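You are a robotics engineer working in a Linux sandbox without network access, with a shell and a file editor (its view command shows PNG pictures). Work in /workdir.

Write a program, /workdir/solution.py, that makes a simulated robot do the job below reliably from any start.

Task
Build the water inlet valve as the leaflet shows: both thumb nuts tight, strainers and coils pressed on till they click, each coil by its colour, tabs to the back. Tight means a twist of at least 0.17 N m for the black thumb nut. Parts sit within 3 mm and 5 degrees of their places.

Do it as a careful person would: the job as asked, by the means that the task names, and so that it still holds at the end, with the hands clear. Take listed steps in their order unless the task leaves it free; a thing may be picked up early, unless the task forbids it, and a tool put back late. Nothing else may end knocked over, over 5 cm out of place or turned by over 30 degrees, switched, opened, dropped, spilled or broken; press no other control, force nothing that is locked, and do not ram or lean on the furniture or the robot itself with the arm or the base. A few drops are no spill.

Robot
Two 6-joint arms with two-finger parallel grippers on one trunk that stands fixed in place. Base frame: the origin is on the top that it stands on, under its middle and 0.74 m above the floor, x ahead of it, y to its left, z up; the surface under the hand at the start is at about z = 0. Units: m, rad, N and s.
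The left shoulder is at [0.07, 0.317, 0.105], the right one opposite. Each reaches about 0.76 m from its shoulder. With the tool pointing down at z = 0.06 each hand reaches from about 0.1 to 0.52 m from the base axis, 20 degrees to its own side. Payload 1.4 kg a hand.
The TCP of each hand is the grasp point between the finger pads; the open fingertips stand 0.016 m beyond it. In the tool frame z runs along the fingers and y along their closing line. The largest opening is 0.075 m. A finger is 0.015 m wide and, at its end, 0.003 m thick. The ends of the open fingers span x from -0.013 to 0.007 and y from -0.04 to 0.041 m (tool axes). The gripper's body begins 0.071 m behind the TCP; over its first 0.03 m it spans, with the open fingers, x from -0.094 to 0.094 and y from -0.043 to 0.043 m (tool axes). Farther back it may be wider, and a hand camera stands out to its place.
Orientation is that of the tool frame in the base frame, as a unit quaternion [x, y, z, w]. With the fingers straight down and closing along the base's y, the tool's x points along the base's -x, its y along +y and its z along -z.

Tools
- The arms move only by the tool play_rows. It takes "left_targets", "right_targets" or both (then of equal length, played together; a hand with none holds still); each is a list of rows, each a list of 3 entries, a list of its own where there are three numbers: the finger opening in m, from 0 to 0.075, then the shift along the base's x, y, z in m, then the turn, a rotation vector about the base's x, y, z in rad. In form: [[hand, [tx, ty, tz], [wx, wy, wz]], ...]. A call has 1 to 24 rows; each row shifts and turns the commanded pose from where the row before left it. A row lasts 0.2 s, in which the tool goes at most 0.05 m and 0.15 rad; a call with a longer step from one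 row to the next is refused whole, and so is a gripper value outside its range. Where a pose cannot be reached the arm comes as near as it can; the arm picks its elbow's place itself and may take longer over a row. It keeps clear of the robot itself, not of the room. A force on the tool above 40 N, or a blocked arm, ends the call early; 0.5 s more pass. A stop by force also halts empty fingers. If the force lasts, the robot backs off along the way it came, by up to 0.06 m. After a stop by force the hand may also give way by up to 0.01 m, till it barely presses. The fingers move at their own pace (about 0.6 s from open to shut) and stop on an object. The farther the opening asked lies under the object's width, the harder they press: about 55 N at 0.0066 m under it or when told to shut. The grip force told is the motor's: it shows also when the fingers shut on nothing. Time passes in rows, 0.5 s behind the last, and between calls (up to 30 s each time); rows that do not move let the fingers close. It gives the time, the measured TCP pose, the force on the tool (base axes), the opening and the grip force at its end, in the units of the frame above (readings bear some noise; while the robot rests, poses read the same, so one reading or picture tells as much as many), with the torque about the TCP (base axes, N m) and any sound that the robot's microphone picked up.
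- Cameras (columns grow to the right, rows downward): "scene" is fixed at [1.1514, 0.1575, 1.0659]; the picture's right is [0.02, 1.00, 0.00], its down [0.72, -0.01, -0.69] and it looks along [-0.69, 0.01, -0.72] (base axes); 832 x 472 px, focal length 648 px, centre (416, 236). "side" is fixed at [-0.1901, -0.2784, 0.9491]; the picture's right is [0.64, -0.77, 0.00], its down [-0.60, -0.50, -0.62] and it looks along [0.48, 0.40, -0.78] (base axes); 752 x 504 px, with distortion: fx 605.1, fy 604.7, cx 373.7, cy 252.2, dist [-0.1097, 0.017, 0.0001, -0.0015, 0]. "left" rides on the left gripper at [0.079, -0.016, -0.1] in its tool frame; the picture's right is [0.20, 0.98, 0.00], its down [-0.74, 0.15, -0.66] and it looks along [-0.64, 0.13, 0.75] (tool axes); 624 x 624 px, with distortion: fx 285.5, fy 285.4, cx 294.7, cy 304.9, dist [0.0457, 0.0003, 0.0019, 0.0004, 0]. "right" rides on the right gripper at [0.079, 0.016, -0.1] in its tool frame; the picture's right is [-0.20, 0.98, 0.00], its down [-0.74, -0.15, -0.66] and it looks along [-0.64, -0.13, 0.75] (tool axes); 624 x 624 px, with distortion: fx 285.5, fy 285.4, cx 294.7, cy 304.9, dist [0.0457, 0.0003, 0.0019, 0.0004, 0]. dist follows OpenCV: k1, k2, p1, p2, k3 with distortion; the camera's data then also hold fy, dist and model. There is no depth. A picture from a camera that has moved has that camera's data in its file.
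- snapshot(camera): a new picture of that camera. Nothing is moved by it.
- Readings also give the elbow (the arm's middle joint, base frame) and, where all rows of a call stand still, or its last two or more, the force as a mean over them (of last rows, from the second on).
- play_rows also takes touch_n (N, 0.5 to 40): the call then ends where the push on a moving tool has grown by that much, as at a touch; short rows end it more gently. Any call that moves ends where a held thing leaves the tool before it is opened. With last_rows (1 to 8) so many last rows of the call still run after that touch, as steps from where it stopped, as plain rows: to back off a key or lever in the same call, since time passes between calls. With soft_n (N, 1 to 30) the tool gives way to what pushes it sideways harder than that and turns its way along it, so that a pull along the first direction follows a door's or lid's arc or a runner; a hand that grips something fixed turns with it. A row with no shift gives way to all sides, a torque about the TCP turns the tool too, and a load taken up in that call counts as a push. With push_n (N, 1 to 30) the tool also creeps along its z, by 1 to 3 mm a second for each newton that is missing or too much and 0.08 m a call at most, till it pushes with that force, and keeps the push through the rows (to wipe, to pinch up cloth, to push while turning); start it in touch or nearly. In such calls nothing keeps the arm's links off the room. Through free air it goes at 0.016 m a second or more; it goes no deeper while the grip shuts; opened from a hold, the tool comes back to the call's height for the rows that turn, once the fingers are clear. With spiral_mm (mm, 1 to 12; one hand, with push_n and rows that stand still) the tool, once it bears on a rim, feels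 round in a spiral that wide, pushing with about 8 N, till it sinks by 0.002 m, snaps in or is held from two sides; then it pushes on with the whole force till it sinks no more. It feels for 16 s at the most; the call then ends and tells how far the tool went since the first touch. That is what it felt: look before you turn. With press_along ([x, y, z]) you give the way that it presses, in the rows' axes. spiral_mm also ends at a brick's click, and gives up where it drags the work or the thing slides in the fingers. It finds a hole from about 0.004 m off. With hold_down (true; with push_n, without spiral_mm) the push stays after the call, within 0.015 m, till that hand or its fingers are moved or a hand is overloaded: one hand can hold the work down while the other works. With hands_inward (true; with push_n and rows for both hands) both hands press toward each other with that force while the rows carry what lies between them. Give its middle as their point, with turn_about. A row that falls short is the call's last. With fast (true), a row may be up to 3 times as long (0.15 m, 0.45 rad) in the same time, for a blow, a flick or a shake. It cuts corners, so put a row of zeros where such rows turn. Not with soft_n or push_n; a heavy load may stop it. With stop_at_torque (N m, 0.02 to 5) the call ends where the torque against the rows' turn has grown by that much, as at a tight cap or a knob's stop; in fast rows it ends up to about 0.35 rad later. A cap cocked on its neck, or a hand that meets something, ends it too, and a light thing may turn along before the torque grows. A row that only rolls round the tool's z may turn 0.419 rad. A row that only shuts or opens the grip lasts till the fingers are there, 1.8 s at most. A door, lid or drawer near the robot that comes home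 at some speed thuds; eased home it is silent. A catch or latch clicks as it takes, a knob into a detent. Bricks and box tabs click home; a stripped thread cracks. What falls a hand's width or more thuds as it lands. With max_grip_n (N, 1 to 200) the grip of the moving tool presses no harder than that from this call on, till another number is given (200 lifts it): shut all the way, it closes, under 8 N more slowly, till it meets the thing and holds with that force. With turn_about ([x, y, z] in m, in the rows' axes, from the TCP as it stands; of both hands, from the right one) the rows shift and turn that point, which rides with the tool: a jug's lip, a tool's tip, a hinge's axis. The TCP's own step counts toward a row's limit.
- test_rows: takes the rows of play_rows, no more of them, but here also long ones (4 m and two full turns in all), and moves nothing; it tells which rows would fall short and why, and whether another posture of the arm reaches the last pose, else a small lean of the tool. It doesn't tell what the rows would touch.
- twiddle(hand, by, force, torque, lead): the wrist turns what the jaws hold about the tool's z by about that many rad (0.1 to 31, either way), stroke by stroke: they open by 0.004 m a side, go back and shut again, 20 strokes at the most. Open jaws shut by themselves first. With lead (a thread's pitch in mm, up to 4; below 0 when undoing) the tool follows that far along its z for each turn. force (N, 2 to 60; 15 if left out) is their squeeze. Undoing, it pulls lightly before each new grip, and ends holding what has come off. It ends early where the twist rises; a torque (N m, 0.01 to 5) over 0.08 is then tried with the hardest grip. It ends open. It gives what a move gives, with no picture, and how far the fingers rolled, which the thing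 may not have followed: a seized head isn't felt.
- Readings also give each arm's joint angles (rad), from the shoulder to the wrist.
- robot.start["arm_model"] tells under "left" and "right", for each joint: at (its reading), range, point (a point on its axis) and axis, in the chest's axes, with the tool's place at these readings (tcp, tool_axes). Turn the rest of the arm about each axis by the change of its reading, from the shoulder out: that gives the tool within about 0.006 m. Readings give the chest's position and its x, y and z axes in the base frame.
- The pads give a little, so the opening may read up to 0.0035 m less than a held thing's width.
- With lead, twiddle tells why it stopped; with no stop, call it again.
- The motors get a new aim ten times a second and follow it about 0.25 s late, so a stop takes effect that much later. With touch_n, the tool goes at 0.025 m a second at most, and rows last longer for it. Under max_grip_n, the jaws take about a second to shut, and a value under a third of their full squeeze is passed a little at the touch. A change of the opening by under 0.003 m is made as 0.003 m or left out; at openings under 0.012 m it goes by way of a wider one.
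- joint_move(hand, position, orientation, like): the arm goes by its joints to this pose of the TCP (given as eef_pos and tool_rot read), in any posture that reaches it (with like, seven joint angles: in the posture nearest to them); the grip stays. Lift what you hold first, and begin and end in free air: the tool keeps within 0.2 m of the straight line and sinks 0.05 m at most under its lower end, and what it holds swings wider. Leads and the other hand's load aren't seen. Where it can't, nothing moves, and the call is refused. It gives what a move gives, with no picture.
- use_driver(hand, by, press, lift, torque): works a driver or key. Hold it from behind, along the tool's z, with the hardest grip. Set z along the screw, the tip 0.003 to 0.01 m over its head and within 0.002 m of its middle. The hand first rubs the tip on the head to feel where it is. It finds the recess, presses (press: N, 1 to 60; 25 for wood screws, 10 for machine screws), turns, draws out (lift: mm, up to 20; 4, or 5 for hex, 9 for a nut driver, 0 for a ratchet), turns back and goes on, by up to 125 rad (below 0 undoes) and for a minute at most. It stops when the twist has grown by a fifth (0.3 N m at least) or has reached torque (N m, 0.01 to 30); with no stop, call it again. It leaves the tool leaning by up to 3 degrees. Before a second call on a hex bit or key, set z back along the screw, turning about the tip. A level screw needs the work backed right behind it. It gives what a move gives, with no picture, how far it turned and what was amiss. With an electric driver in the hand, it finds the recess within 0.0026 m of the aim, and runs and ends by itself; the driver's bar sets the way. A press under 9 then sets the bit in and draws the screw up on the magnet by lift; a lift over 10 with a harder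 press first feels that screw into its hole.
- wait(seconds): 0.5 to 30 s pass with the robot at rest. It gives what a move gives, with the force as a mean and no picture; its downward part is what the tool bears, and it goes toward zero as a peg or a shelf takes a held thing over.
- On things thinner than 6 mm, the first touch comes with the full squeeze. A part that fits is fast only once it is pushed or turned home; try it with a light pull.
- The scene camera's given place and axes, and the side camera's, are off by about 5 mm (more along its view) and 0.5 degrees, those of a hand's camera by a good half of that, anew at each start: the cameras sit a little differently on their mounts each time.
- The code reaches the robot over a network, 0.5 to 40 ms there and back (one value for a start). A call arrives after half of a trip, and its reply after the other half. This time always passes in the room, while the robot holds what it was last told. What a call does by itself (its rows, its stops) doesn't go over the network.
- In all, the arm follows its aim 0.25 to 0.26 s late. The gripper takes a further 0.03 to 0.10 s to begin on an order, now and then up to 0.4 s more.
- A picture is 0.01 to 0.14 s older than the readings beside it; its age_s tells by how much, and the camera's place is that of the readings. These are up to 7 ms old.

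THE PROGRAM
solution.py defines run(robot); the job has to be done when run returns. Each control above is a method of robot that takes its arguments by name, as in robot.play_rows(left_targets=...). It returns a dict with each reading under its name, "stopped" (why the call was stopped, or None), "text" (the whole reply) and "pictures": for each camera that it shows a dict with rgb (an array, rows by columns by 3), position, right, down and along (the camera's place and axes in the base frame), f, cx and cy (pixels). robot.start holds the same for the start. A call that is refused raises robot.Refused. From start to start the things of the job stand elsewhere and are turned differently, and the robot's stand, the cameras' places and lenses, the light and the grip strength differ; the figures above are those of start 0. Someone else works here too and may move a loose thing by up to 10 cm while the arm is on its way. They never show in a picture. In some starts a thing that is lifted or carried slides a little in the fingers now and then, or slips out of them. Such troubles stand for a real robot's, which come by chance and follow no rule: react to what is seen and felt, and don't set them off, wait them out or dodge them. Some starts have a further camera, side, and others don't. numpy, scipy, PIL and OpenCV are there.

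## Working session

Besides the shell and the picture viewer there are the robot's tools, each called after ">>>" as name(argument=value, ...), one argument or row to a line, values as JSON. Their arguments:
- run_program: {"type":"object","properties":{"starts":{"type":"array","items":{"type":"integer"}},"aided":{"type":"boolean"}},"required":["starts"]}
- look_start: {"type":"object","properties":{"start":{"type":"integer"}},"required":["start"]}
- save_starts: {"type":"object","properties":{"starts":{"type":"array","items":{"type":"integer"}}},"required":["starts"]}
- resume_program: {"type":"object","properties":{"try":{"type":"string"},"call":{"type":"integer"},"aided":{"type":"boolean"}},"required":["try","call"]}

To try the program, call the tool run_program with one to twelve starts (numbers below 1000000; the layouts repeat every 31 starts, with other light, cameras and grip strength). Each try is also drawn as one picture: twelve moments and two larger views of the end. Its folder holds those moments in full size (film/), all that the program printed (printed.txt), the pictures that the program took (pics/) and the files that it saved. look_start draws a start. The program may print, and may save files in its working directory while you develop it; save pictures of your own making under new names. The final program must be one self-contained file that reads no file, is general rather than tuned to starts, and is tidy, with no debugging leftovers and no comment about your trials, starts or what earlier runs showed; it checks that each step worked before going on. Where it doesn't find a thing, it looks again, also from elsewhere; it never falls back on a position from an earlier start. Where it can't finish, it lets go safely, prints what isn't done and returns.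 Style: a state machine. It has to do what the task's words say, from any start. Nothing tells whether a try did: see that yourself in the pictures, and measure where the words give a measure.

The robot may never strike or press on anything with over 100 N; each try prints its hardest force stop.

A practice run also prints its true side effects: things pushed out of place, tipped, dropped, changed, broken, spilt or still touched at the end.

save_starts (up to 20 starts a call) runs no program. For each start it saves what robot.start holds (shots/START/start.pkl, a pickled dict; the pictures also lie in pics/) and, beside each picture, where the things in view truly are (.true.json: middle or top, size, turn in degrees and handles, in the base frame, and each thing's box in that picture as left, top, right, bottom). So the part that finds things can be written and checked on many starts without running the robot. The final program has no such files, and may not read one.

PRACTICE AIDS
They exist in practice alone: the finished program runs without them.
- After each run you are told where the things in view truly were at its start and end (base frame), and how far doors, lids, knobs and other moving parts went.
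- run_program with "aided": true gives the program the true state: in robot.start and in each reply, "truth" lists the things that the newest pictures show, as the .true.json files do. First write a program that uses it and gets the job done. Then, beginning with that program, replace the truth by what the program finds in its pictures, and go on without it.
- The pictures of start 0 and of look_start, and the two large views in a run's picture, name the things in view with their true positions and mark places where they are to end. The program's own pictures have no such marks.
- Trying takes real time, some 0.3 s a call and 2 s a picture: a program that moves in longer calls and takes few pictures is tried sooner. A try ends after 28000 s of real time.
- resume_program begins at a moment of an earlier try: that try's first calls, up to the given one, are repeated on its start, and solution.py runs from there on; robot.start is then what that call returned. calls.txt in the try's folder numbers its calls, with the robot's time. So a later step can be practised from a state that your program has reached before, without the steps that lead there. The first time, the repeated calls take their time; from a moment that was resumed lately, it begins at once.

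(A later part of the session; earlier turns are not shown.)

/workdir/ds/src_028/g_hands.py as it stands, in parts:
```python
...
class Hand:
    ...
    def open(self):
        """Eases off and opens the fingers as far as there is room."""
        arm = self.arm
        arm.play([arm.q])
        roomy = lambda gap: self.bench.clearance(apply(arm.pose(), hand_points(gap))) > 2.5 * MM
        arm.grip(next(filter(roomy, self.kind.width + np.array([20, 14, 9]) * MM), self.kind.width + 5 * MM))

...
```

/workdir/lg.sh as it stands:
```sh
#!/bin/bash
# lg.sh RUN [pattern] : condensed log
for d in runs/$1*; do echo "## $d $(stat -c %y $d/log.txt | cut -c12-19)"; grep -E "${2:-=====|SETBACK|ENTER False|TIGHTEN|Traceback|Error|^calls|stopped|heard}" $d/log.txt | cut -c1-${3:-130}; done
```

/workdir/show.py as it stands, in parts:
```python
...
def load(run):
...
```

>>> run_program(
  starts=[12,19,45,49,51,52,53,55,58,59,29,30],
  aided=true,
)

```text
start 12: the program ran to its end; ended at 1126 s after 771 calls; force stops 0; side effects: none; picture: runs/028_start12/film.png
truly, at the start (base frame, m): valve body middle [0.317, 0.175, 0.033], turned 16.0 degrees; diaphragm middle [0.245, 0.62, 0.007], turned -95.0 degrees; guide tube middle [0.326, 0.53, 0.027], turned -90.0 degrees; diaphragm middle [0.184, 0.598, 0.007], turned 75.0 degrees; guide tube middle [0.326, 0.46, 0.027], turned -90.0 degrees; diaphragm middle [0.256, 0.39, 0.011], turned -90.0 degrees; guide tube middle [0.326, 0.39, 0.027], turned -90.0 degrees; clamp plate middle [0.354, -0.1, 0.018], turned -90.0 degrees; black thumb nut middle [0.421, -0.04, 0.011], turned -90.0 degrees; strainer middle [0.396, 0.475, 0.013], turned -90.0 degrees; black thumb nut middle [0.421, -0.12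, 0.011], turned -90.0 degrees; strainer middle [0.396, 0.405, 0.013], turned -90.0 degrees; red coil middle [0.272, -0.092, 0.019], turned 6.0 degrees; white coil middle [0.232, -0.166, 0.019], turned 96.0 degrees; blue coil middle [0.26, -0.028, 0.019], turned -90.0 degrees; seal tray middle [0.334, 0.46, 0.007], turned -90.0 degrees
truly, at the end (base frame, m): valve body middle [0.317, 0.175, 0.033], turned 16.0 degrees; diaphragm middle [0.357, 0.201, 0.04], turned 132.0 degrees; guide tube middle [0.357, 0.202, 0.06], turned 152.0 degrees; guide tube middle [0.312, 0.189, 0.06], turned 166.0 degrees; diaphragm middle [0.269, 0.176, 0.04], turned 165.0 degrees; guide tube middle [0.268, 0.176, 0.06], turned -179.0 degrees; clamp plate middle [0.336, 0.101, 0.002], turned 18.0 degrees; black thumb nut middle [0.421, -0.04, 0.011], turned -90.0 degrees; strainer middle [0.396, 0.475, 0.013], turned -90.0 degrees; black thumb nut middle [0.421, -0.12, 0.011], turned -90.0 degrees; strainer middle [0.396, 0.405, 0.013], turned -90.0 degrees; red coil middle [0.272, -0.092, 0.019], turned 6.0 degrees; white coil middle [0.232, -0.166, 0.019], turned 96.0 degrees; blue coil middle [0.26, -0.028, 0.019], turned -90.0 degrees; seal tray middle [0.334, 0.46, 0.007], turned -90.0 degrees; coil tray middle [0.334, -0.1, 0.008], turned -90.0 degrees
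Setback: the clamp plate slipped out of the fingers.
Setback: the clamp plate slipped out of the fingers.
Setback: the clamp plate slipped out of the fingers.
Setback: no clamp plate can be brought to its seat.
Setback: no clamp plate can be brought to its seat.
Setback: no clamp plate can be brought to its seat.
Not done: clamp plate at +0 mm, thumb nut at -88 mm, thumb nut at +88 mm, strainer at -23 mm, strainer at +23 mm, red coil at -46 mm, white coil at +0 mm, blue coil at +46 mm.

start 19: the program ran to its end; ended at 2005 s after 1382 calls; force stops 0; side effects: none; picture: runs/028_start19/film.png
truly, at the start (base frame, m): valve body middle [0.271, -0.047, 0.033], turned -178.0 degrees; diaphragm middle [0.177, 0.315, 0.007], turned 85.0 degrees; guide tube middle [0.326, 0.33, 0.027], turned -90.0 degrees; diaphragm middle [0.262, 0.414, 0.007], turned 104.0 degrees; guide tube middle [0.326, 0.26, 0.027], turned -90.0 degrees; diaphragm middle [0.256, 0.19, 0.011], turned -90.0 degrees; guide tube middle [0.326, 0.19, 0.027], turned -90.0 degrees; clamp plate middle [0.348, -0.28, 0.018], turned -89.0 degrees; black thumb nut middle [0.414, -0.22, 0.011], turned -89.0 degrees; strainer middle [0.396, 0.275, 0.013], turned -90.0 degrees; black thumb nut middle [0.415, -0.3, 0.011], turned -89.0 degrees; strainer middle [0.396, 0.205, 0.013], turned -90.0 degrees; red coil middle [0.248, -0.311, 0.019], turned 167.0 degrees; white coil middle [0.225, -0.369, 0.019], turned 80.0 degrees; blue coil middle [0.253, -0.21, 0.019], turned -89.0 degrees; seal tray middle [0.334, 0.26, 0.007], turned -90.0 degrees
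truly, at the end (base frame, m): valve body middle [0.271, -0.047, 0.033], turned -177.0 degrees; diaphragm middle [0.271, -0.061, 0.04], turned -2.0 degrees; guide tube middle [0.225, -0.064, 0.06], turned -117.0 degrees; diaphragm middle [0.226, -0.063, 0.04], turned -28.0 degrees; guide tube middle [0.271, -0.062, 0.06], turned -132.0 degrees; diaphragm middle [0.317, -0.059, 0.04], turned -123.0 degrees; guide tube middle [0.317, -0.059, 0.06], turned -117.0 degrees; clamp plate middle [0.272, -0.062, 0.053], turned -177.0 degrees; black thumb nut middle [0.183, -0.066, 0.061], turned -114.0 degrees; strainer middle [0.246, -0.02, 0.034], turned -42.0 degrees; black thumb nut middle [0.359, -0.057, 0.061], turned 68.0 degrees; strainer middle [0.292, -0.017, 0.034], turned -42.0 degrees; red coil middle [0.317, -0.063, 0.07], turned -177.0 degrees; white coil middle [0.272, -0.065, 0.07], turned -177.0 degrees; blue coil middle [0.226, -0.067, 0.07], turned -177.0 degrees; coil tray middle [0.328, -0.281, 0.008], turned -89.0 degrees
Setback: the diaphragm is no longer where it was.
Setback: the blue coil at +46 mm is not home.
The valve is built.

start 45: the program ran to its end; ended at 1685 s after 1114 calls; force stops 0; side effects: none; picture: runs/028_start45/film.png
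truly, at the start (base frame, m): valve body middle [0.304, 0.185, 0.033], turned 29.0 degrees; diaphragm middle [0.13, 0.475, 0.007], turned 50.0 degrees; guide tube middle [0.326, 0.53, 0.027], turned -90.0 degrees; diaphragm middle [0.173, 0.415, 0.007], turned 167.0 degrees; guide tube middle [0.326, 0.46, 0.027], turned -90.0 degrees; diaphragm middle [0.256, 0.39, 0.011], turned -90.0 degrees; guide tube middle [0.326, 0.39, 0.027], turned -90.0 degrees; clamp plate middle [0.354, -0.1, 0.018], turned -90.0 degrees; black thumb nut middle [0.421, -0.04, 0.011], turned -90.0 degrees; strainer middle [0.396, 0.475, 0.013], turned -90.0 degrees; black thumb nut middle [0.421, -0.12, 0.011], turned -90.0 degrees; strainer middle [0.396, 0.405, 0.013], turned -90.0 degrees; red coil middle [0.262, -0.109, 0.019], turned -94.0 degrees; white coil middle [0.264, -0.19, 0.019], turned 97.0 degrees; blue coil middle [0.26, -0.028, 0.019], turned -90.0 degrees; coil tray middle [0.334, -0.1, 0.008], turned -90.0 degrees
truly, at the end (base frame, m): valve body middle [0.304, 0.186, 0.033], turned 29.0 degrees; diaphragm middle [0.297, 0.198, 0.04], turned -84.0 degrees; guide tube middle [0.337, 0.22, 0.06], turned 164.0 degrees; diaphragm middle [0.257, 0.176, 0.04], turned 108.0 degrees; guide tube middle [0.296, 0.198, 0.06], turned -178.0 degrees; diaphragm middle [0.337, 0.22, 0.04], turned 179.0 degrees; guide tube middle [0.257, 0.175, 0.06], turned -164.0 degrees; clamp plate middle [0.297, 0.197, 0.053], turned 29.0 degrees; black thumb nut middle [0.22, 0.155, 0.061], turned 124.0 degrees; strainer middle [0.338, 0.172, 0.034], turned 136.0 degrees; black thumb nut middle [0.374, 0.241, 0.061], turned -173.0 degrees; strainer middle [0.298, 0.149, 0.034], turned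 134.0 degrees; red coil middle [0.255, 0.179, 0.07], turned 29.0 degrees; white coil middle [0.295, 0.201, 0.07], turned 30.0 degrees; blue coil middle [0.335, 0.223, 0.07], turned 29.0 degrees; seal tray middle [0.334, 0.46, 0.007], turned -90.0 degrees
The valve is built.

start 49: the program ran to its end; ended at 1766 s after 1195 calls; force stops 0; side effects: none; picture: runs/028_start49/film.png
truly, at the start (base frame, m): valve body middle [0.339, 0.195, 0.033], turned -32.0 degrees; diaphragm middle [0.07, 0.529, 0.007], turned -36.0 degrees; guide tube middle [0.326, 0.53, 0.027], turned -90.0 degrees; diaphragm middle [0.239, 0.555, 0.011], turned -70.0 degrees; guide tube middle [0.326, 0.46, 0.027], turned -90.0 degrees; diaphragm middle [0.256, 0.39, 0.011], turned -90.0 degrees; guide tube middle [0.326, 0.39, 0.027], turned -90.0 degrees; clamp plate middle [0.354, -0.1, 0.018], turned -90.0 degrees; black thumb nut middle [0.421, -0.04, 0.011], turned -90.0 degrees; strainer middle [0.396, 0.475, 0.013], turned -90.0 degrees; black thumb nut middle [0.421, -0.12, 0.011], turned -90.0 degrees; strainer middle [0.396, 0.405, 0.013], turned -90.0 degrees; red coil middle [0.225, -0.122, 0.019], turned 75.0 degrees; white coil middle [0.233, -0.203, 0.019], turned 158.0 degrees; blue coil middle [0.26, -0.028, 0.019], turned -90.0 degrees; seal tray middle [0.334, 0.46, 0.007], turned -90.0 degrees
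truly, at the end (base frame, m): valve body middle [0.339, 0.195, 0.033], turned -32.0 degrees; diaphragm middle [0.346, 0.208, 0.04], turned -66.0 degrees; guide tube middle [0.385, 0.183, 0.06], turned -76.0 degrees; diaphragm middle [0.386, 0.183, 0.04], turned -59.0 degrees; guide tube middle [0.345, 0.207, 0.06], turned -61.0 degrees; diaphragm middle [0.307, 0.232, 0.04], turned -60.0 degrees; guide tube middle [0.306, 0.231, 0.06], turned -45.0 degrees; clamp plate middle [0.345, 0.207, 0.053], turned -31.0 degrees; black thumb nut middle [0.271, 0.253, 0.061], turned -132.0 degrees; strainer middle [0.343, 0.159, 0.034], turned 75.0 degrees; black thumb nut middle [0.421, 0.161, 0.061], turned 126.0 degrees; strainer middle [0.304, 0.183, 0.034], turned 75.0 degrees; red coil middle [0.309, 0.234, 0.07], turned -31.0 degrees; white coil middle [0.348, 0.21, 0.07], turned -31.0 degrees; blue coil middle [0.387, 0.186, 0.07], turned -31.0 degrees; seal tray middle [0.334, 0.46, 0.007], turned -90.0 degrees
Setback: the diaphragm is no longer where it was.
Setback: the clamp plate slipped out of the fingers.
Setback: the white coil slipped out of the fingers.
The valve is built.

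start 51: the program ran to its end; ended at 1715 s after 1161 calls; force stops 0; side effects: none; picture: runs/028_start51/film.png
truly, at the start (base frame, m): valve body middle [0.336, 0.192, 0.033], turned -39.0 degrees; diaphragm middle [0.071, 0.491, 0.007], turned 72.0 degrees; guide tube middle [0.326, 0.53, 0.027], turned -90.0 degrees; diaphragm middle [0.149, 0.454, 0.007], turned -28.0 degrees; guide tube middle [0.326, 0.46, 0.027], turned -90.0 degrees; diaphragm middle [0.256, 0.39, 0.011], turned -90.0 degrees; guide tube middle [0.326, 0.39, 0.027], turned -90.0 degrees; clamp plate middle [0.351, -0.094, 0.018], turned -89.0 degrees; black thumb nut middle [0.417, -0.033, 0.011], turned -89.0 degrees; strainer middle [0.396, 0.475, 0.013], turned -90.0 degrees; black thumb nut middle [0.418, -0.113, 0.011], turned -89.0 degrees; strainer middle [0.396, 0.405, 0.013], turned -90.0 degrees; red coil middle [0.264, -0.082, 0.019], turned -117.0 degrees; white coil middle [0.258, -0.167, 0.019], turned -89.0 degrees; blue coil middle [0.256, -0.023, 0.019], turned -89.0 degrees; seal tray middle [0.334, 0.46, 0.007], turned -90.0 degrees
truly, at the end (base frame, m): valve body middle [0.336, 0.192, 0.033], turned -39.0 degrees; diaphragm middle [0.345, 0.202, 0.04], turned 32.0 degrees; guide tube middle [0.38, 0.173, 0.06], turned -84.0 degrees; diaphragm middle [0.309, 0.232, 0.04], turned -36.0 degrees; guide tube middle [0.344, 0.202, 0.06], turned -69.0 degrees; diaphragm middle [0.381, 0.173, 0.04], turned -70.0 degrees; guide tube middle [0.309, 0.231, 0.06], turned -53.0 degrees; clamp plate middle [0.344, 0.203, 0.053], turned -39.0 degrees; black thumb nut middle [0.276, 0.258, 0.061], turned 7.0 degrees; strainer middle [0.335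, 0.155, 0.034], turned 52.0 degrees; black thumb nut middle [0.413, 0.147, 0.061], turned 133.0 degrees; strainer middle [0.3, 0.184, 0.034], turned 51.0 degrees; red coil middle [0.311, 0.234, 0.07], turned -39.0 degrees; white coil middle [0.347, 0.205, 0.07], turned -39.0 degrees; blue coil middle [0.383, 0.176, 0.07], turned -38.0 degrees; seal tray middle [0.334, 0.46, 0.007], turned -90.0 degrees
Setback: the thumb nut is no longer where it was.
The valve is built.

start 52: the program ran to its end; ended at 1683 s after 1124 calls; force stops 0; side effects: none; picture: runs/028_start52/film.png
truly, at the start (base frame, m): valve body middle [0.3, 0.211, 0.033], turned 3.0 degrees; diaphragm middle [0.111, 0.463, 0.007], turned -74.0 degrees; guide tube middle [0.326, 0.53, 0.027], turned -90.0 degrees; diaphragm middle [0.256, 0.46, 0.011], turned -90.0 degrees; guide tube middle [0.326, 0.46, 0.027], turned -90.0 degrees; diaphragm middle [0.256, 0.39, 0.011], turned -90.0 degrees; guide tube middle [0.326, 0.39, 0.027], turned -90.0 degrees; clamp plate middle [0.354, -0.1, 0.018], turned -90.0 degrees; black thumb nut middle [0.421, -0.04, 0.011], turned -90.0 degrees; strainer middle [0.396, 0.475, 0.013], turned -90.0 degrees; black thumb nut middle [0.421, -0.12, 0.011], turned -90.0 degrees; strainer middle [0.396, 0.405, 0.013], turned -90.0 degrees; red coil middle [0.239, -0.093, 0.019], turned -24.0 degrees; white coil middle [0.26, -0.172, 0.019], turned -90.0 degrees; blue coil middle [0.26, -0.028, 0.019], turned -90.0 degrees; coil tray middle [0.334, -0.1, 0.008], turned -90.0 degrees
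truly, at the end (base frame, m): valve body middle [0.3, 0.211, 0.033], turned 3.0 degrees; diaphragm middle [0.253, 0.222, 0.04], turned 126.0 degrees; guide tube middle [0.345, 0.228, 0.06], turned 154.0 degrees; diaphragm middle [0.344, 0.227, 0.04], turned 155.0 degrees; guide tube middle [0.298, 0.225, 0.06], turned 154.0 degrees; diaphragm middle [0.299, 0.225, 0.04], turned 169.0 degrees; guide tube middle [0.253, 0.223, 0.06], turned 170.0 degrees; clamp plate middle [0.298, 0.225, 0.053], turned 3.0 degrees; black thumb nut middle [0.211, 0.22, 0.061], turned 99.0 degrees; strainer middle [0.324, 0.183, 0.034], turned 94.0 degrees; black thumb nut middle [0.387, 0.23, 0.061], turned -50.0 degrees; strainer middle [0.278, 0.181, 0.034], turned 96.0 degrees; red coil middle [0.253, 0.226, 0.07], turned 4.0 degrees; white coil middle [0.299, 0.228, 0.07], turned 3.0 degrees; blue coil middle [0.344, 0.231, 0.07], turned 4.0 degrees; seal tray middle [0.334, 0.46, 0.007], turned -90.0 degrees
The valve is built.

start 53: the program ran to its end; ended at 1761 s after 1221 calls; force stops 0; side effects: none; picture: runs/028_start53/film.png
truly, at the start (base frame, m): valve body middle [0.337, 0.205, 0.033], turned 27.0 degrees; diaphragm middle [0.1, 0.484, 0.007], turned -49.0 degrees; guide tube middle [0.326, 0.53, 0.027], turned -90.0 degrees; diaphragm middle [0.256, 0.531, 0.011], turned -20.0 degrees; guide tube middle [0.326, 0.46, 0.027], turned -90.0 degrees; diaphragm middle [0.256, 0.39, 0.011], turned -90.0 degrees; guide tube middle [0.326, 0.39, 0.027], turned -90.0 degrees; clamp plate middle [0.354, -0.1, 0.018], turned -90.0 degrees; black thumb nut middle [0.421, -0.04, 0.011], turned -90.0 degrees; strainer middle [0.396,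 0.475, 0.013], turned -90.0 degrees; black thumb nut middle [0.421, -0.12, 0.011], turned -90.0 degrees; strainer middle [0.396, 0.405, 0.013], turned -90.0 degrees; red coil middle [0.267, -0.119, 0.019], turned 164.0 degrees; white coil middle [0.22, -0.197, 0.019], turned 21.0 degrees; blue coil middle [0.26, -0.028, 0.019], turned -90.0 degrees; valve leaflet middle [0.58, 0.18, 0.133], turned -90.0 degrees
truly, at the end (base frame, m): valve body middle [0.337, 0.205, 0.033], turned 27.0 degrees; diaphragm middle [0.29, 0.196, 0.04], turned 159.0 degrees; guide tube middle [0.371, 0.239, 0.06], turned 162.0 degrees; diaphragm middle [0.371, 0.239, 0.04], turned -143.0 degrees; guide tube middle [0.33, 0.218, 0.06], turned 178.0 degrees; diaphragm middle [0.33, 0.217, 0.04], turned 178.0 degrees; guide tube middle [0.29, 0.197, 0.06], turned -166.0 degrees; clamp plate middle [0.33, 0.217, 0.053], turned 27.0 degrees; black thumb nut middle [0.253, 0.177, 0.061], turned 109.0 degrees; strainer middle [0.371, 0.19, 0.034], turned 118.0 degrees; black thumb nut middle [0.409, 0.258, 0.061], turned -40.0 degrees; strainer middle [0.33, 0.169, 0.034], turned 118.0 degrees; red coil middle [0.288, 0.2, 0.07], turned 27.0 degrees; white coil middle [0.329, 0.221, 0.07], turned 28.0 degrees; blue coil middle [0.37, 0.242, 0.07], turned 21.0 degrees; seal tray middle [0.334, 0.46, 0.007], turned -90.0 degrees
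Setback: the blue coil at +46 mm is not home.
The valve is built.

start 55: the program ran to its end; ended at 1669 s after 1092 calls; force stops 0; side effects: none; picture: runs/028_start55/film.png
truly, at the start (base frame, m): valve body middle [0.302, 0.181, 0.033], turned -171.0 degrees; diaphragm middle [0.075, 0.449, 0.007], turned -133.0 degrees; guide tube middle [0.326, 0.53, 0.027], turned -90.0 degrees; diaphragm middle [0.224, 0.449, 0.011], turned 54.0 degrees; guide tube middle [0.326, 0.46, 0.027], turned -90.0 degrees; diaphragm middle [0.256, 0.39, 0.011], turned -90.0 degrees; guide tube middle [0.326, 0.39, 0.027], turned -90.0 degrees; clamp plate middle [0.354, -0.1, 0.018], turned -90.0 degrees; black thumb nut middle [0.421, -0.04, 0.011], turned -90.0 degrees; strainer middle [0.396, 0.475, 0.013], turned -90.0 degrees; black thumb nut middle [0.421, -0.12, 0.011], turned -90.0 degrees; strainer middle [0.396, 0.405, 0.013], turned -90.0 degrees; red coil middle [0.239, -0.105, 0.019], turned -97.0 degrees; white coil middle [0.27, -0.207, 0.019], turned -94.0 degrees; blue coil middle [0.26, -0.028, 0.019], turned -90.0 degrees; coil tray middle [0.334, -0.1, 0.008], turned -90.0 degrees
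truly, at the end (base frame, m): valve body middle [0.302, 0.181, 0.033], turned -171.0 degrees; diaphragm middle [0.349, 0.175, 0.04], turned 41.0 degrees; guide tube middle [0.258, 0.16, 0.06], turned 144.0 degrees; diaphragm middle [0.259, 0.16, 0.04], turned -26.0 degrees; guide tube middle [0.304, 0.168, 0.06], turned 160.0 degrees; diaphragm middle [0.304, 0.167, 0.04], turned 160.0 degrees; guide tube middle [0.35, 0.174, 0.06], turned 176.0 degrees; clamp plate middle [0.303, 0.168, 0.053], turned 9.0 degrees; black thumb nut middle [0.391, 0.181, 0.061], turned 104.0 degrees; strainer middle [0.275, 0.206, 0.034], turned -81.0 degrees; black thumb nut middle [0.217, 0.154, 0.061], turned 150.0 degrees; strainer middle [0.32, 0.214, 0.034], turned -81.0 degrees; red coil middle [0.35, 0.171, 0.07], turned -170.0 degrees; white coil middle [0.305, 0.164, 0.07], turned -171.0 degrees; blue coil middle [0.259, 0.157, 0.07], turned -170.0 degrees; seal tray middle [0.334, 0.46, 0.007], turned -90.0 degrees
Setback: the clamp plate slipped out of the fingers.
The valve is built.

start 58: the program ran to its end; ended at 1758 s after 1126 calls; force stops 0; side effects: none; picture: runs/028_start58/film.png
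truly, at the start (base frame, m): valve body middle [0.29, -0.14, 0.033], turned -152.0 degrees; diaphragm middle [0.241, 0.324, 0.007], turned 21.0 degrees; guide tube middle [0.264, 0.152, 0.027], turned 0.0 degrees; diaphragm middle [0.185, 0.153, 0.007], turned -131.0 degrees; guide tube middle [0.334, 0.152, 0.027], turned 0.0 degrees; diaphragm middle [0.404, 0.082, 0.011], turned 0.0 degrees; guide tube middle [0.404, 0.152, 0.027], turned 0.0 degrees; clamp plate middle [0.354, -0.4, 0.018], turned -90.0 degrees; black thumb nut middle [0.421, -0.34, 0.011], turned -90.0 degrees; strainer middle [0.319, 0.222, 0.013], turned 0.0 degrees; black thumb nut middle [0.421, -0.42, 0.011], turned -90.0 degrees; strainer middle [0.389, 0.222, 0.013], turned 0.0 degrees; red coil middle [0.222, -0.384, 0.019], turned 9.0 degrees; white coil middle [0.274, -0.484, 0.019], turned -34.0 degrees; blue coil middle [0.26, -0.328, 0.019], turned -90.0 degrees; coil tray middle [0.334, -0.4, 0.008], turned -90.0 degrees
truly, at the end (base frame, m): valve body middle [0.29, -0.14, 0.033], turned -152.0 degrees; diaphragm middle [0.256, -0.174, 0.04], turned -86.0 degrees; guide tube middle [0.337, -0.131, 0.06], turned -62.0 degrees; diaphragm middle [0.337, -0.13, 0.04], turned 167.0 degrees; guide tube middle [0.296, -0.152, 0.06], turned 0.0 degrees; diaphragm middle [0.296, -0.152, 0.04], turned 179.0 degrees; guide tube middle [0.255, -0.174, 0.06], turned 58.0 degrees; clamp plate middle [0.297, -0.153, 0.053], turned 28.0 degrees; black thumb nut middle [0.374, -0.111, 0.061], turned 94.0 degrees; strainer middle [0.296, -0.104, 0.034], turned -17.0 degrees; black thumb nut middle [0.219, -0.194, 0.061], turned 96.0 degrees; strainer middle [0.256, -0.125, 0.034],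 turned 58.0 degrees; red coil middle [0.339, -0.134, 0.07], turned -151.0 degrees; white coil middle [0.298, -0.155, 0.07], turned -152.0 degrees; blue coil middle [0.258, -0.177, 0.07], turned -152.0 degrees; coil tray middle [0.334, -0.4, 0.008], turned -90.0 degrees
The valve is built.

start 59: the program ran to its end; ended at 1701 s after 1126 calls; force stops 0; side effects: none; picture: runs/028_start59/film.png
truly, at the start (base frame, m): valve body middle [0.288, 0.21, 0.033], turned 176.0 degrees; diaphragm middle [0.141, 0.449, 0.007], turned 119.0 degrees; guide tube middle [0.326, 0.53, 0.027], turned -90.0 degrees; diaphragm middle [0.176, 0.627, 0.007], turned -169.0 degrees; guide tube middle [0.326, 0.46, 0.027], turned -90.0 degrees; diaphragm middle [0.256, 0.39, 0.011], turned -90.0 degrees; guide tube middle [0.326, 0.39, 0.027], turned -90.0 degrees; clamp plate middle [0.354, -0.1, 0.018], turned -90.0 degrees; black thumb nut middle [0.421, -0.04, 0.011], turned -90.0 degrees; strainer middle [0.396, 0.475, 0.013], turned -90.0 degrees; black thumb nut middle [0.421, -0.12, 0.011], turned -90.0 degrees; strainer middle [0.396, 0.405, 0.013], turned -90.0 degrees; red coil middle [0.26, -0.1, 0.019], turned -90.0 degrees; white coil middle [0.251, -0.163, 0.019], turned 95.0 degrees; blue coil middle [0.26, -0.028, 0.019], turned -90.0 degrees; valve leaflet middle [0.592, 0.205, 0.133], turned -91.0 degrees
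truly, at the end (base frame, m): valve body middle [0.288, 0.21, 0.033], turned 176.0 degrees; diaphragm middle [0.332, 0.192, 0.04], turned -50.0 degrees; guide tube middle [0.241, 0.199, 0.06], turned 131.0 degrees; diaphragm middle [0.241, 0.2, 0.04], turned 22.0 degrees; guide tube middle [0.287, 0.195, 0.06], turned 145.0 degrees; diaphragm middle [0.287, 0.196, 0.04], turned 90.0 degrees; guide tube middle [0.332, 0.192, 0.06], turned 162.0 degrees; clamp plate middle [0.287, 0.195, 0.053], turned -4.0 degrees; black thumb nut middle [0.374, 0.189, 0.061], turned 73.0 degrees; strainer middle [0.267, 0.24, 0.034], turned -95.0 degrees; black thumb nut middle [0.199, 0.202, 0.061], turned 131.0 degrees; strainer middle [0.313, 0.237, 0.034], turned -96.0 degrees; red coil middle [0.332, 0.189, 0.07], turned 176.0 degrees; white coil middle [0.286, 0.192, 0.07], turned 178.0 degrees; blue coil middle [0.24, 0.196, 0.07], turned 176.0 degrees; seal tray middle [0.334, 0.46, 0.007], turned -90.0 degrees
Setback: the diaphragm is no longer where it was.
The valve is built.

start 29: the program ran to its end; ended at 2493 s after 1623 calls; force stops 0; side effects: none; picture: runs/028_start29/film.png
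truly, at the start (base frame, m): valve body middle [0.331, 0.211, 0.033], turned -8.0 degrees; diaphragm middle [0.254, 0.468, 0.011], turned -46.0 degrees; guide tube middle [0.326, 0.53, 0.027], turned -90.0 degrees; diaphragm middle [0.08, 0.472, 0.007], turned -30.0 degrees; guide tube middle [0.326, 0.46, 0.027], turned -90.0 degrees; diaphragm middle [0.256, 0.39, 0.011], turned -90.0 degrees; guide tube middle [0.326, 0.39, 0.027], turned -90.0 degrees; clamp plate middle [0.354, -0.1, 0.018], turned -90.0 degrees; black thumb nut middle [0.421, -0.04, 0.011], turned -90.0 degrees; strainer middle [0.396, 0.475, 0.013], turned -90.0 degrees; black thumb nut middle [0.421, -0.12, 0.011], turned -90.0 degrees; strainer middle [0.396, 0.405, 0.013], turned -90.0 degrees; red coil middle [0.267, -0.1, 0.019], turned -10.0 degrees; white coil middle [0.262, -0.185, 0.019], turned 116.0 degrees; blue coil middle [0.26, -0.028, 0.019], turned -90.0 degrees; seal tray middle [0.334, 0.46, 0.007], turned -90.0 degrees
truly, at the end (base frame, m): valve body middle [0.331, 0.211, 0.033], turned -8.0 degrees; diaphragm middle [0.379, 0.218, 0.04], turned 170.0 degrees; guide tube middle [0.379, 0.218, 0.06], turned 127.0 degrees; diaphragm middle [0.288, 0.231, 0.04], turned 157.0 degrees; guide tube middle [0.333, 0.225, 0.06], turned 142.0 degrees; diaphragm middle [0.334, 0.224, 0.04], turned 158.0 degrees; guide tube middle [0.288, 0.232, 0.06], turned 158.0 degrees; clamp plate middle [0.333, 0.225, 0.053], turned -9.0 degrees; black thumb nut middle [0.246, 0.237, 0.061], turned -92.0 degrees; strainer middle [0.35, 0.179, 0.034], turned 81.0 degrees; black thumb nut middle [0.42, 0.212, 0.061], turned -66.0 degrees; strainer middle [0.304, 0.185, 0.034], turned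 82.0 degrees; red coil middle [0.288, 0.235, 0.07], turned -8.0 degrees; white coil middle [0.334, 0.228, 0.07], turned -8.0 degrees; blue coil middle [0.402, 0.159, 0.026], turned -78.0 degrees; seal tray middle [0.334, 0.46, 0.007], turned -90.0 degrees
Setback: the blue coil slipped out of the fingers.
Setback: no blue coil is to be seen.
Setback: no blue coil is to be seen.
Setback: no blue coil is to be seen.
Setback: no blue coil is to be seen.
Setback: no blue coil is to be seen.
Not done: blue coil at +46 mm.

start 30: the program ran to its end; ended at 1895 s after 1261 calls; force stops 0; side effects: none; picture: runs/028_start30/film.png
truly, at the start (base frame, m): valve body middle [0.275, 0.199, 0.033], turned -164.0 degrees; diaphragm middle [0.16, 0.619, 0.007], turned 64.0 degrees; guide tube middle [0.326, 0.53, 0.027], turned -90.0 degrees; diaphragm middle [0.105, 0.517, 0.007], turned -49.0 degrees; guide tube middle [0.326, 0.46, 0.027], turned -90.0 degrees; diaphragm middle [0.256, 0.39, 0.011], turned -90.0 degrees; guide tube middle [0.326, 0.39, 0.027], turned -90.0 degrees; clamp plate middle [0.354, -0.1, 0.018], turned -90.0 degrees; black thumb nut middle [0.421, -0.04, 0.011], turned -90.0 degrees; strainer middle [0.396, 0.475, 0.013], turned -90.0 degrees; black thumb nut middle [0.421, -0.12, 0.011], turned -90.0 degrees; strainer middle [0.396, 0.405, 0.013], turned -90.0 degrees; red coil middle [0.227, -0.109, 0.019], turned -6.0 degrees; white coil middle [0.224, -0.176, 0.019], turned 71.0 degrees; blue coil middle [0.26, -0.028, 0.019], turned -90.0 degrees; seal tray middle [0.334, 0.46, 0.007], turned -90.0 degrees
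truly, at the end (base frame, m): valve body middle [0.275, 0.199, 0.033], turned -164.0 degrees; diaphragm middle [0.235, 0.172, 0.04], turned -83.0 degrees; guide tube middle [0.234, 0.173, 0.06], turned 152.0 degrees; diaphragm middle [0.279, 0.185, 0.04], turned 163.0 degrees; guide tube middle [0.279, 0.186, 0.06], turned 167.0 degrees; diaphragm middle [0.323, 0.199, 0.04], turned 168.0 degrees; guide tube middle [0.323, 0.199, 0.06], turned 169.0 degrees; clamp plate middle [0.278, 0.186, 0.053], turned 17.0 degrees; black thumb nut middle [0.363, 0.21, 0.061], turned 96.0 degrees; strainer middle [0.245, 0.22, 0.034], turned -73.0 degrees; black thumb nut middle [0.194, 0.161, 0.061], turned 99.0 degrees; strainer middle [0.289, 0.233, 0.034], turned -74.0 degrees; red coil middle [0.324, 0.195, 0.07], turned -164.0 degrees; white coil middle [0.28, 0.182, 0.07], turned -164.0 degrees; blue coil middle [0.236, 0.169, 0.07], turned -163.0 degrees; seal tray middle [0.334, 0.46, 0.007], turned -90.0 degrees
Setback: the thumb nut is no longer where it was.
Setback: no red coil can be brought to its seat.
The valve is built.
```

```bash
cd /workdir; ./lg.sh 028_start12 '=====|SETBACK|TAKEN|HELD|SLID|heard|stopped|left the|PARTS|SURVEYED' 260 | tail -32
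```

```text
 HELD 77 [ 0.68  0.2  40.17] by [-0.29  0.16  0.05] [ 0.48  0.2  -0.  ]
===== clamp plate at +0 mm call 412 t 572.2 wall 854 right part [ 331.77 -102.61   13.56] heading 0 lean 0 cost 0.13 place (array([130.,  -2.]), 90)
 TAKEN gap 0.0374 held [-0.11  0.03 12.49] tilt 0.2
 HELD 91 [-0.35 -0.1  12.83] by [-0.24 -0.13  0.33] [-0.81 -0.47  0.06]
   [426 t=593.8] play_rows {} stopped in row 6 (right hand): the held thing left the tool; the commanded pose is now the measured one ['stopped in row 6 (right hand): the held thing left the tool; the commanded pose is now the measured one']
SETBACK in hand_over: the clamp plate slipped out of the fingers [call 426 pic 91] 
SURVEYED 94 3
PARTS [('red coil', [247.0, -96.0, 5.0], 6), ('blue coil', [231.0, -30.0, 5.0], -90), ('thumb nut', [397.0, -124.0, 3.0], 0), ('thumb nut', [397.0, -44.0, 3.0], 0), ('clamp plate', [333.0, -97.0, 14.0], 89), ('white coil', [210.0, -167.0, 4.0], 96)]
===== clamp plate at +0 mm call 458 t 647.9 wall 941 right part [332.67 -97.36  14.47] heading 0 lean 0 cost 0.13 place (array([130.,  -2.]), 90)
 TAKEN gap 0.0378 held [ 0.69  0.03 13.45] tilt 0.5
 HELD 97 [ 0.76 -0.08 13.27] by [ 0.07 -0.11 -0.18] [-0.92 -0.66  0.08]
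   [472 t=669.6] play_rows {} stopped in row 5 (right hand): the held thing left the tool; the commanded pose is now the measured one ['stopped in row 5 (right hand): the held thing left the tool; the commanded pose is now the measured one']
SETBACK in hand_over: the clamp plate slipped out of the fingers [call 472 pic 97] 
SURVEYED 100 3
PARTS [('red coil', [248.0, -96.0, 6.0], 6), ('thumb nut', [396.0, -121.0, 3.0], 0), ('thumb nut', [397.0, -41.0, 4.0], 0), ('blue coil', [234.0, -30.0, 3.0], -91), ('white coil', [212.0, -169.0, 4.0], 96), ('clamp plate', [332.0, -97.0, 15.0], 89)]
===== clamp plate at +0 mm call 504 t 724.9 wall 1024 right part [332.29 -97.3   14.75] heading 0 lean 0 cost 0.13 place (array([130.,  -2.]), 90)
 TAKEN gap 0.0378 held [-0.5   0.04 13.01] tilt 0.5
 HELD 103 [-0.28 -0.11 12.57] by [ 0.22 -0.15 -0.44] [-0.94 -0.58  0.14]
===== clamp plate at +0 mm call 536 t 771.7 wall 1090 left part [130.65   0.28   4.94] heading 180 lean 0 cost 0.03 place None
 TAKEN gap 0.0374 held [-0.24 -0.01 17.2 ] tilt 0.3
 HELD 107 [ 0.12  0.24 17.25] by [0.36 0.25 0.06] [ 0.54 -0.11  0.33]
   [558 t=805.3] play_rows {} stopped in row 23 (left hand): the held thing left the tool; the commanded pose is now the measured one ['stopped in row 23 (left hand): the held thing left the tool; the commanded pose is now the measured one']
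SETBACK in insert: the clamp plate slipped out of the fingers [call 558 pic 107] 
SURVEYED 111 2
PARTS [('clamp plate', [312.0, 98.0, -2.0], 18), ('blue coil', [231.0, -30.0, 4.0], -90), ('thumb nut', [396.0, -42.0, 3.0], 0), ('thumb nut', [396.0, -123.0, 3.0], 0)]
SETBACK in choose: no clamp plate can be brought to its seat [call 580 pic 111] 
SURVEYED 132 21
PARTS [('white coil', [213.0, -171.0, 4.0], 96), ('red coil', [249.0, -99.0, 3.0], 6), ('thumb nut', [397.0, -124.0, 2.0], 0), ('blue coil', [233.0, -31.0, 3.0], -91), ('strainer', [374.0, 402.0, 3.0], 0), ('clamp plate', [314.0, 98.0, -1.0], 17), ('strainer',
SETBACK in choose: no clamp plate can be brought to its seat [call 678 pic 132] 
SURVEYED 152 20
PARTS [('thumb nut', [397.0, -42.0, 4.0], 0), ('thumb nut', [397.0, -122.0, 3.0], 0), ('blue coil', [233.0, -31.0, 3.0], -91), ('red coil', [249.0, -98.0, 4.0], 6), ('clamp plate', [313.0, 97.0, 0.0], 17), ('strainer', [373.0, 473.0, 3.0], 0), ('strainer', [37
SETBACK in choose: no clamp plate can be brought to its seat [call 771 pic 152] 
```

View /workdir/runs/028_start12/film.png

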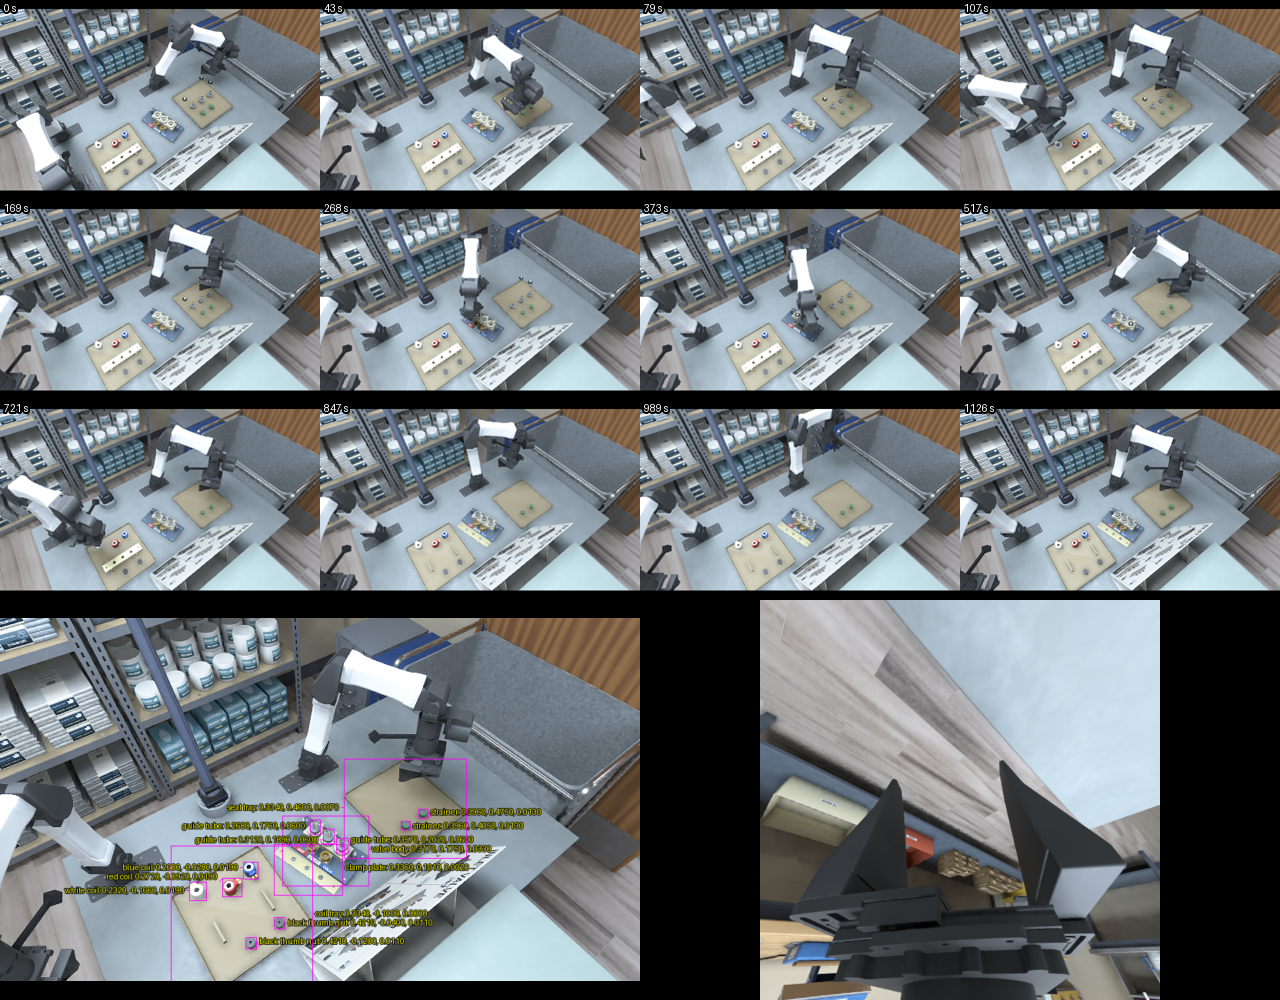

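```bash
cd /workdir && ./lg.sh 028 'CALIBRATED' 200; python - <<'E'
import pickle,glob
for f in sorted(glob.glob('runs/028*/rec00.pkl')):
    s=pickle.load(open(f,'rb'))[2]; v=[a for a in s['truth'] if a['name']=='valve body'][0]
    print(f[5:16],s['chest position'],v['centre'],s['arm_model']['left']['point'][0])
E
```

```text
## runs/028_start12 08:12:34
CALIBRATED left [-0.   -1.14  0.96  4.7  -1.74 -1.82] [-0.  -0.  -1.9] [292.91 172.45   0.  ]
CALIBRATED right [ 0.   -0.93  0.36 -1.18 -1.12  0.01] [-23.39  -4.11   0.06] [315.17 178.56   0.  ]
## runs/028_start19 08:43:18
CALIBRATED right [ 0.   -0.75  0.34  0.78 -0.24 -1.87] [-0.   -0.   -0.95] [263.52 -44.91   0.  ]
CALIBRATED left [ 0.   -0.41  0.03 -1.81  0.38  0.35] [-14.55  -0.44   0.58] [278.01 -44.86   0.  ]
## runs/028_start29 08:55:39
CALIBRATED left [ 0.   -0.59 -0.22  2.61  0.32 -4.16] [-0.   -0.   -1.18] [319.64 213.48   0.  ]
CALIBRATED right [ 0.   -0.54  1.57  1.98  0.53 -0.05] [ 6.07 -0.54  0.41] [315.02 211.87   0.  ]
## runs/028_start30 08:42:22
CALIBRATED left [ 0.   -0.29 -0.6  -0.73  0.78  3.49] [0.   0.   0.55] [279.32 199.46   0.  ]
CALIBRATED right [-0.   -0.71  0.98 -0.32 -0.62 -0.87] [12.89 -7.37 -0.3 ] [270.89 200.96   0.  ]
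## runs/028_start45 08:37:16
CALIBRATED left [-0.   -0.87 -0.07  1.52  1.15 -0.19] [-0.   -0.   -1.03] [297.85 188.6    0.  ]
CALIBRATED right [ 0.   -0.94  1.09  2.34 -0.07 -0.06] [11.4  -4.99  0.1 ] [291.52 185.88   0.  ]
## runs/028_start49 08:37:48
CALIBRATED left [-0.   -0.42 -0.5  -0.59  1.49  0.49] [0.   0.   0.57] [342.68 198.17   0.  ]
CALIBRATED right [ 0.    0.67 -1.95 -2.51 -1.85  4.34] [ -0.86 -14.1    0.13] [349.98 201.48   0.  ]
## runs/028_start51 08:37:56
CALIBRATED left [ 0.   -0.77  0.86  4.98  0.09  0.39] [-0.  -0.  -2.4] [311.21 192.11   0.  ]
CALIBRATED right [ 0.   -0.53  0.51  0.92 -1.76 -2.95] [-11.38  -3.05   0.06] [324.36 192.21   0.  ]
## runs/028_start52 08:37:54
CALIBRATED left [ 0.   -0.6  -0.35  0.66  1.24 -5.13] [-0.   -0.   -0.14] [297.62 216.96   0.  ]
CALIBRATED right [-0.    0.23 -0.52  4.49  0.67 -1.37] [19.56  1.6   0.48] [282.33 209.73   0.  ]
## runs/028_start53 08:37:31
CALIBRATED left [ 0.   -1.3   0.83  0.61  0.82  2.22] [0.   0.   0.25] [330.93 206.43   0.  ]
CALIBRATED right [ 0.   -0.57  0.82 -0.21  0.13  2.15] [-0.38 -3.83  0.25] [333.23 207.2    0.  ]
## runs/028_start55 08:36:13
CALIBRATED left [ 0.   -0.37 -0.59  2.45 -0.66 -0.17] [-0.   -0.   -1.66] [292.19 181.3    0.  ]
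CALIBRATED right [ 0.   -0.7   0.   -2.19 -0.35 -1.42] [-13.47  -4.49  -0.06] [306.89 183.76   0.  ]
## runs/028_start58 08:37:46
CALIBRATED right [-0.   -1.07  0.37  1.62  1.41 -2.88] [-0.   -0.   -1.72] [ 280.48 -144.07    0.  ]
CALIBRATED left [-0.   -0.27 -0.07  0.26  0.22 -1.14] [-5.65 -1.77  0.36] [ 287.02 -140.5     0.  ]
## runs/028_start59 08:37:41
CALIBRATED left [ 0.   -0.13 -1.01  1.15 -2.    2.47] [-0.   -0.   -1.38] [284.12 204.81   0.  ]
CALIBRATED right [ 0.   -0.52  0.27 -1.45 -0.52  1.  ] [-6.61 -9.91  0.04] [292.28 212.61   0.  ]
028_start12 [-0.0001, -0.0001, 0.1051] [0.317, 0.175, 0.033] [0.06, 0.3, -0.0409]
028_start19 [-0.0, 0.0001, 0.1051] [0.271, -0.047, 0.033] [0.06, 0.3, -0.0409]
028_start29 [-0.0001, 0.0001, 0.1049] [0.331, 0.211, 0.033] [0.06, 0.3, -0.0409]
028_start30 [0.0, 0.0, 0.105] [0.275, 0.199, 0.033] [0.06, 0.3, -0.0409]
028_start45 [0.0002, 0.0002, 0.1049] [0.304, 0.185, 0.033] [0.06, 0.3, -0.0409]
028_start49 [-0.0, 0.0001, 0.1051] [0.339, 0.195, 0.033] [0.06, 0.3, -0.0409]
028_start51 [-0.0, -0.0001, 0.1051] [0.336, 0.192, 0.033] [0.06, 0.3, -0.0409]
028_start52 [0.0, 0.0, 0.1051] [0.3, 0.211, 0.033] [0.06, 0.3, -0.0409]
028_start53 [-0.0, 0.0001, 0.105] [0.337, 0.205, 0.033] [0.06, 0.3, -0.0409]
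028_start55 [0.0001, -0.0002, 0.105] [0.302, 0.181, 0.033] [0.06, 0.3, -0.0409]
028_start58 [-0.0001, -0.0001, 0.1051] [0.29, -0.14, 0.033] [0.06, 0.3, -0.0409]
028_start59 [-0.0, 0.0001, 0.1049] [0.288, 0.21, 0.033] [0.06, 0.3, -0.0409]
```

```bash
cd /workdir && grep -n '===== blue' runs/028_start53/log.txt; awk '/===== blue/{c++} c>=1' runs/028_start53/log.txt | grep -vE 'settle|fit#.*valve' | cut -c1-190 | tail -60
```

```text
539:===== blue coil at +46 mm call 1165 t 1680.8 wall 2843 left part [253.67 -28.01   2.4 ] heading 62 lean 0 cost 0.40 place None
===== blue coil at +46 mm call 1165 t 1680.8 wall 2843 left part [253.67 -28.01   2.4 ] heading 62 lean 0 cost 0.40 place None
   fit#164 blue coil q=0.90 n=145 at [251.38 -26.04   7.21] tilt 0.4 moved [-2.79  0.31  4.81] [-0.4   0.46  0.92]
   fit#164 blue coil q=0.90 n=145 at [251.38 -26.04   7.21] tilt 0.4 moved [-2.79  0.31  4.81] [-0.4   0.46  0.92]
   fit#165 blue coil q=0.87 n=141 at [251.25 -26.19   7.22] tilt 0.6 moved [-0.13 -0.15  0.01] [-0.14  0.14  0.78]
 TAKEN gap 0.0308 held [-0.99 -0.26 30.21] tilt 0.6
 HELD 166 [-1.38 -0.3  30.07] by [-0.39 -0.04 -0.14] [ 0.23  0.48 -1.04]
 ALIGNED [ 0.12 -0.33  2.01] [-0.39  0.01  0.01] call 1188
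 ENTER True [-0.25 -0.38 -5.28] F [-0.1  0.2  0.7]
 LOWER short 1.8 F [ 3.  -0.4  3. ]
 BEAR 3 True z 56.1 F [ 0.4 -0.3  5.4]
 BEAR 6 True z 55.7 F [0.8 0.2 9.2]
 BEAR 9 True z 55.3 F [ 1.7  0.5 12.2]
 BEAR 12 True z 54.9 F [-0.2  0.8 15. ]
   [1195 t=1726.3] play_rows {} None ['heard: snap']
 BEAR 15 True z 53.6 F [ 1.6 -0.2 18.6]
 BEAR 0 True z 55.3 F [1.1 0.1 4.5]
 INSEAT 169 [-0.02 -0.45  0.97] [-0.29 -0.03 -6.  ]
   truth blue coil [46.2  17.99 70.  ] yaw -6 tilt 0
SETBACK in check: the blue coil at +46 mm is not home [call 1201 pic 169] 
 INSEAT 170 None
   truth blue coil [46.2  17.99 70.  ] yaw -6 tilt 0
 INSEAT 171 None
   truth blue coil [46.2  17.99 70.  ] yaw -6 tilt 0
calls 1221 pictures 171 t 1761.1 cpu 118.70198677 wall 2949.751939535141 MB 390
```

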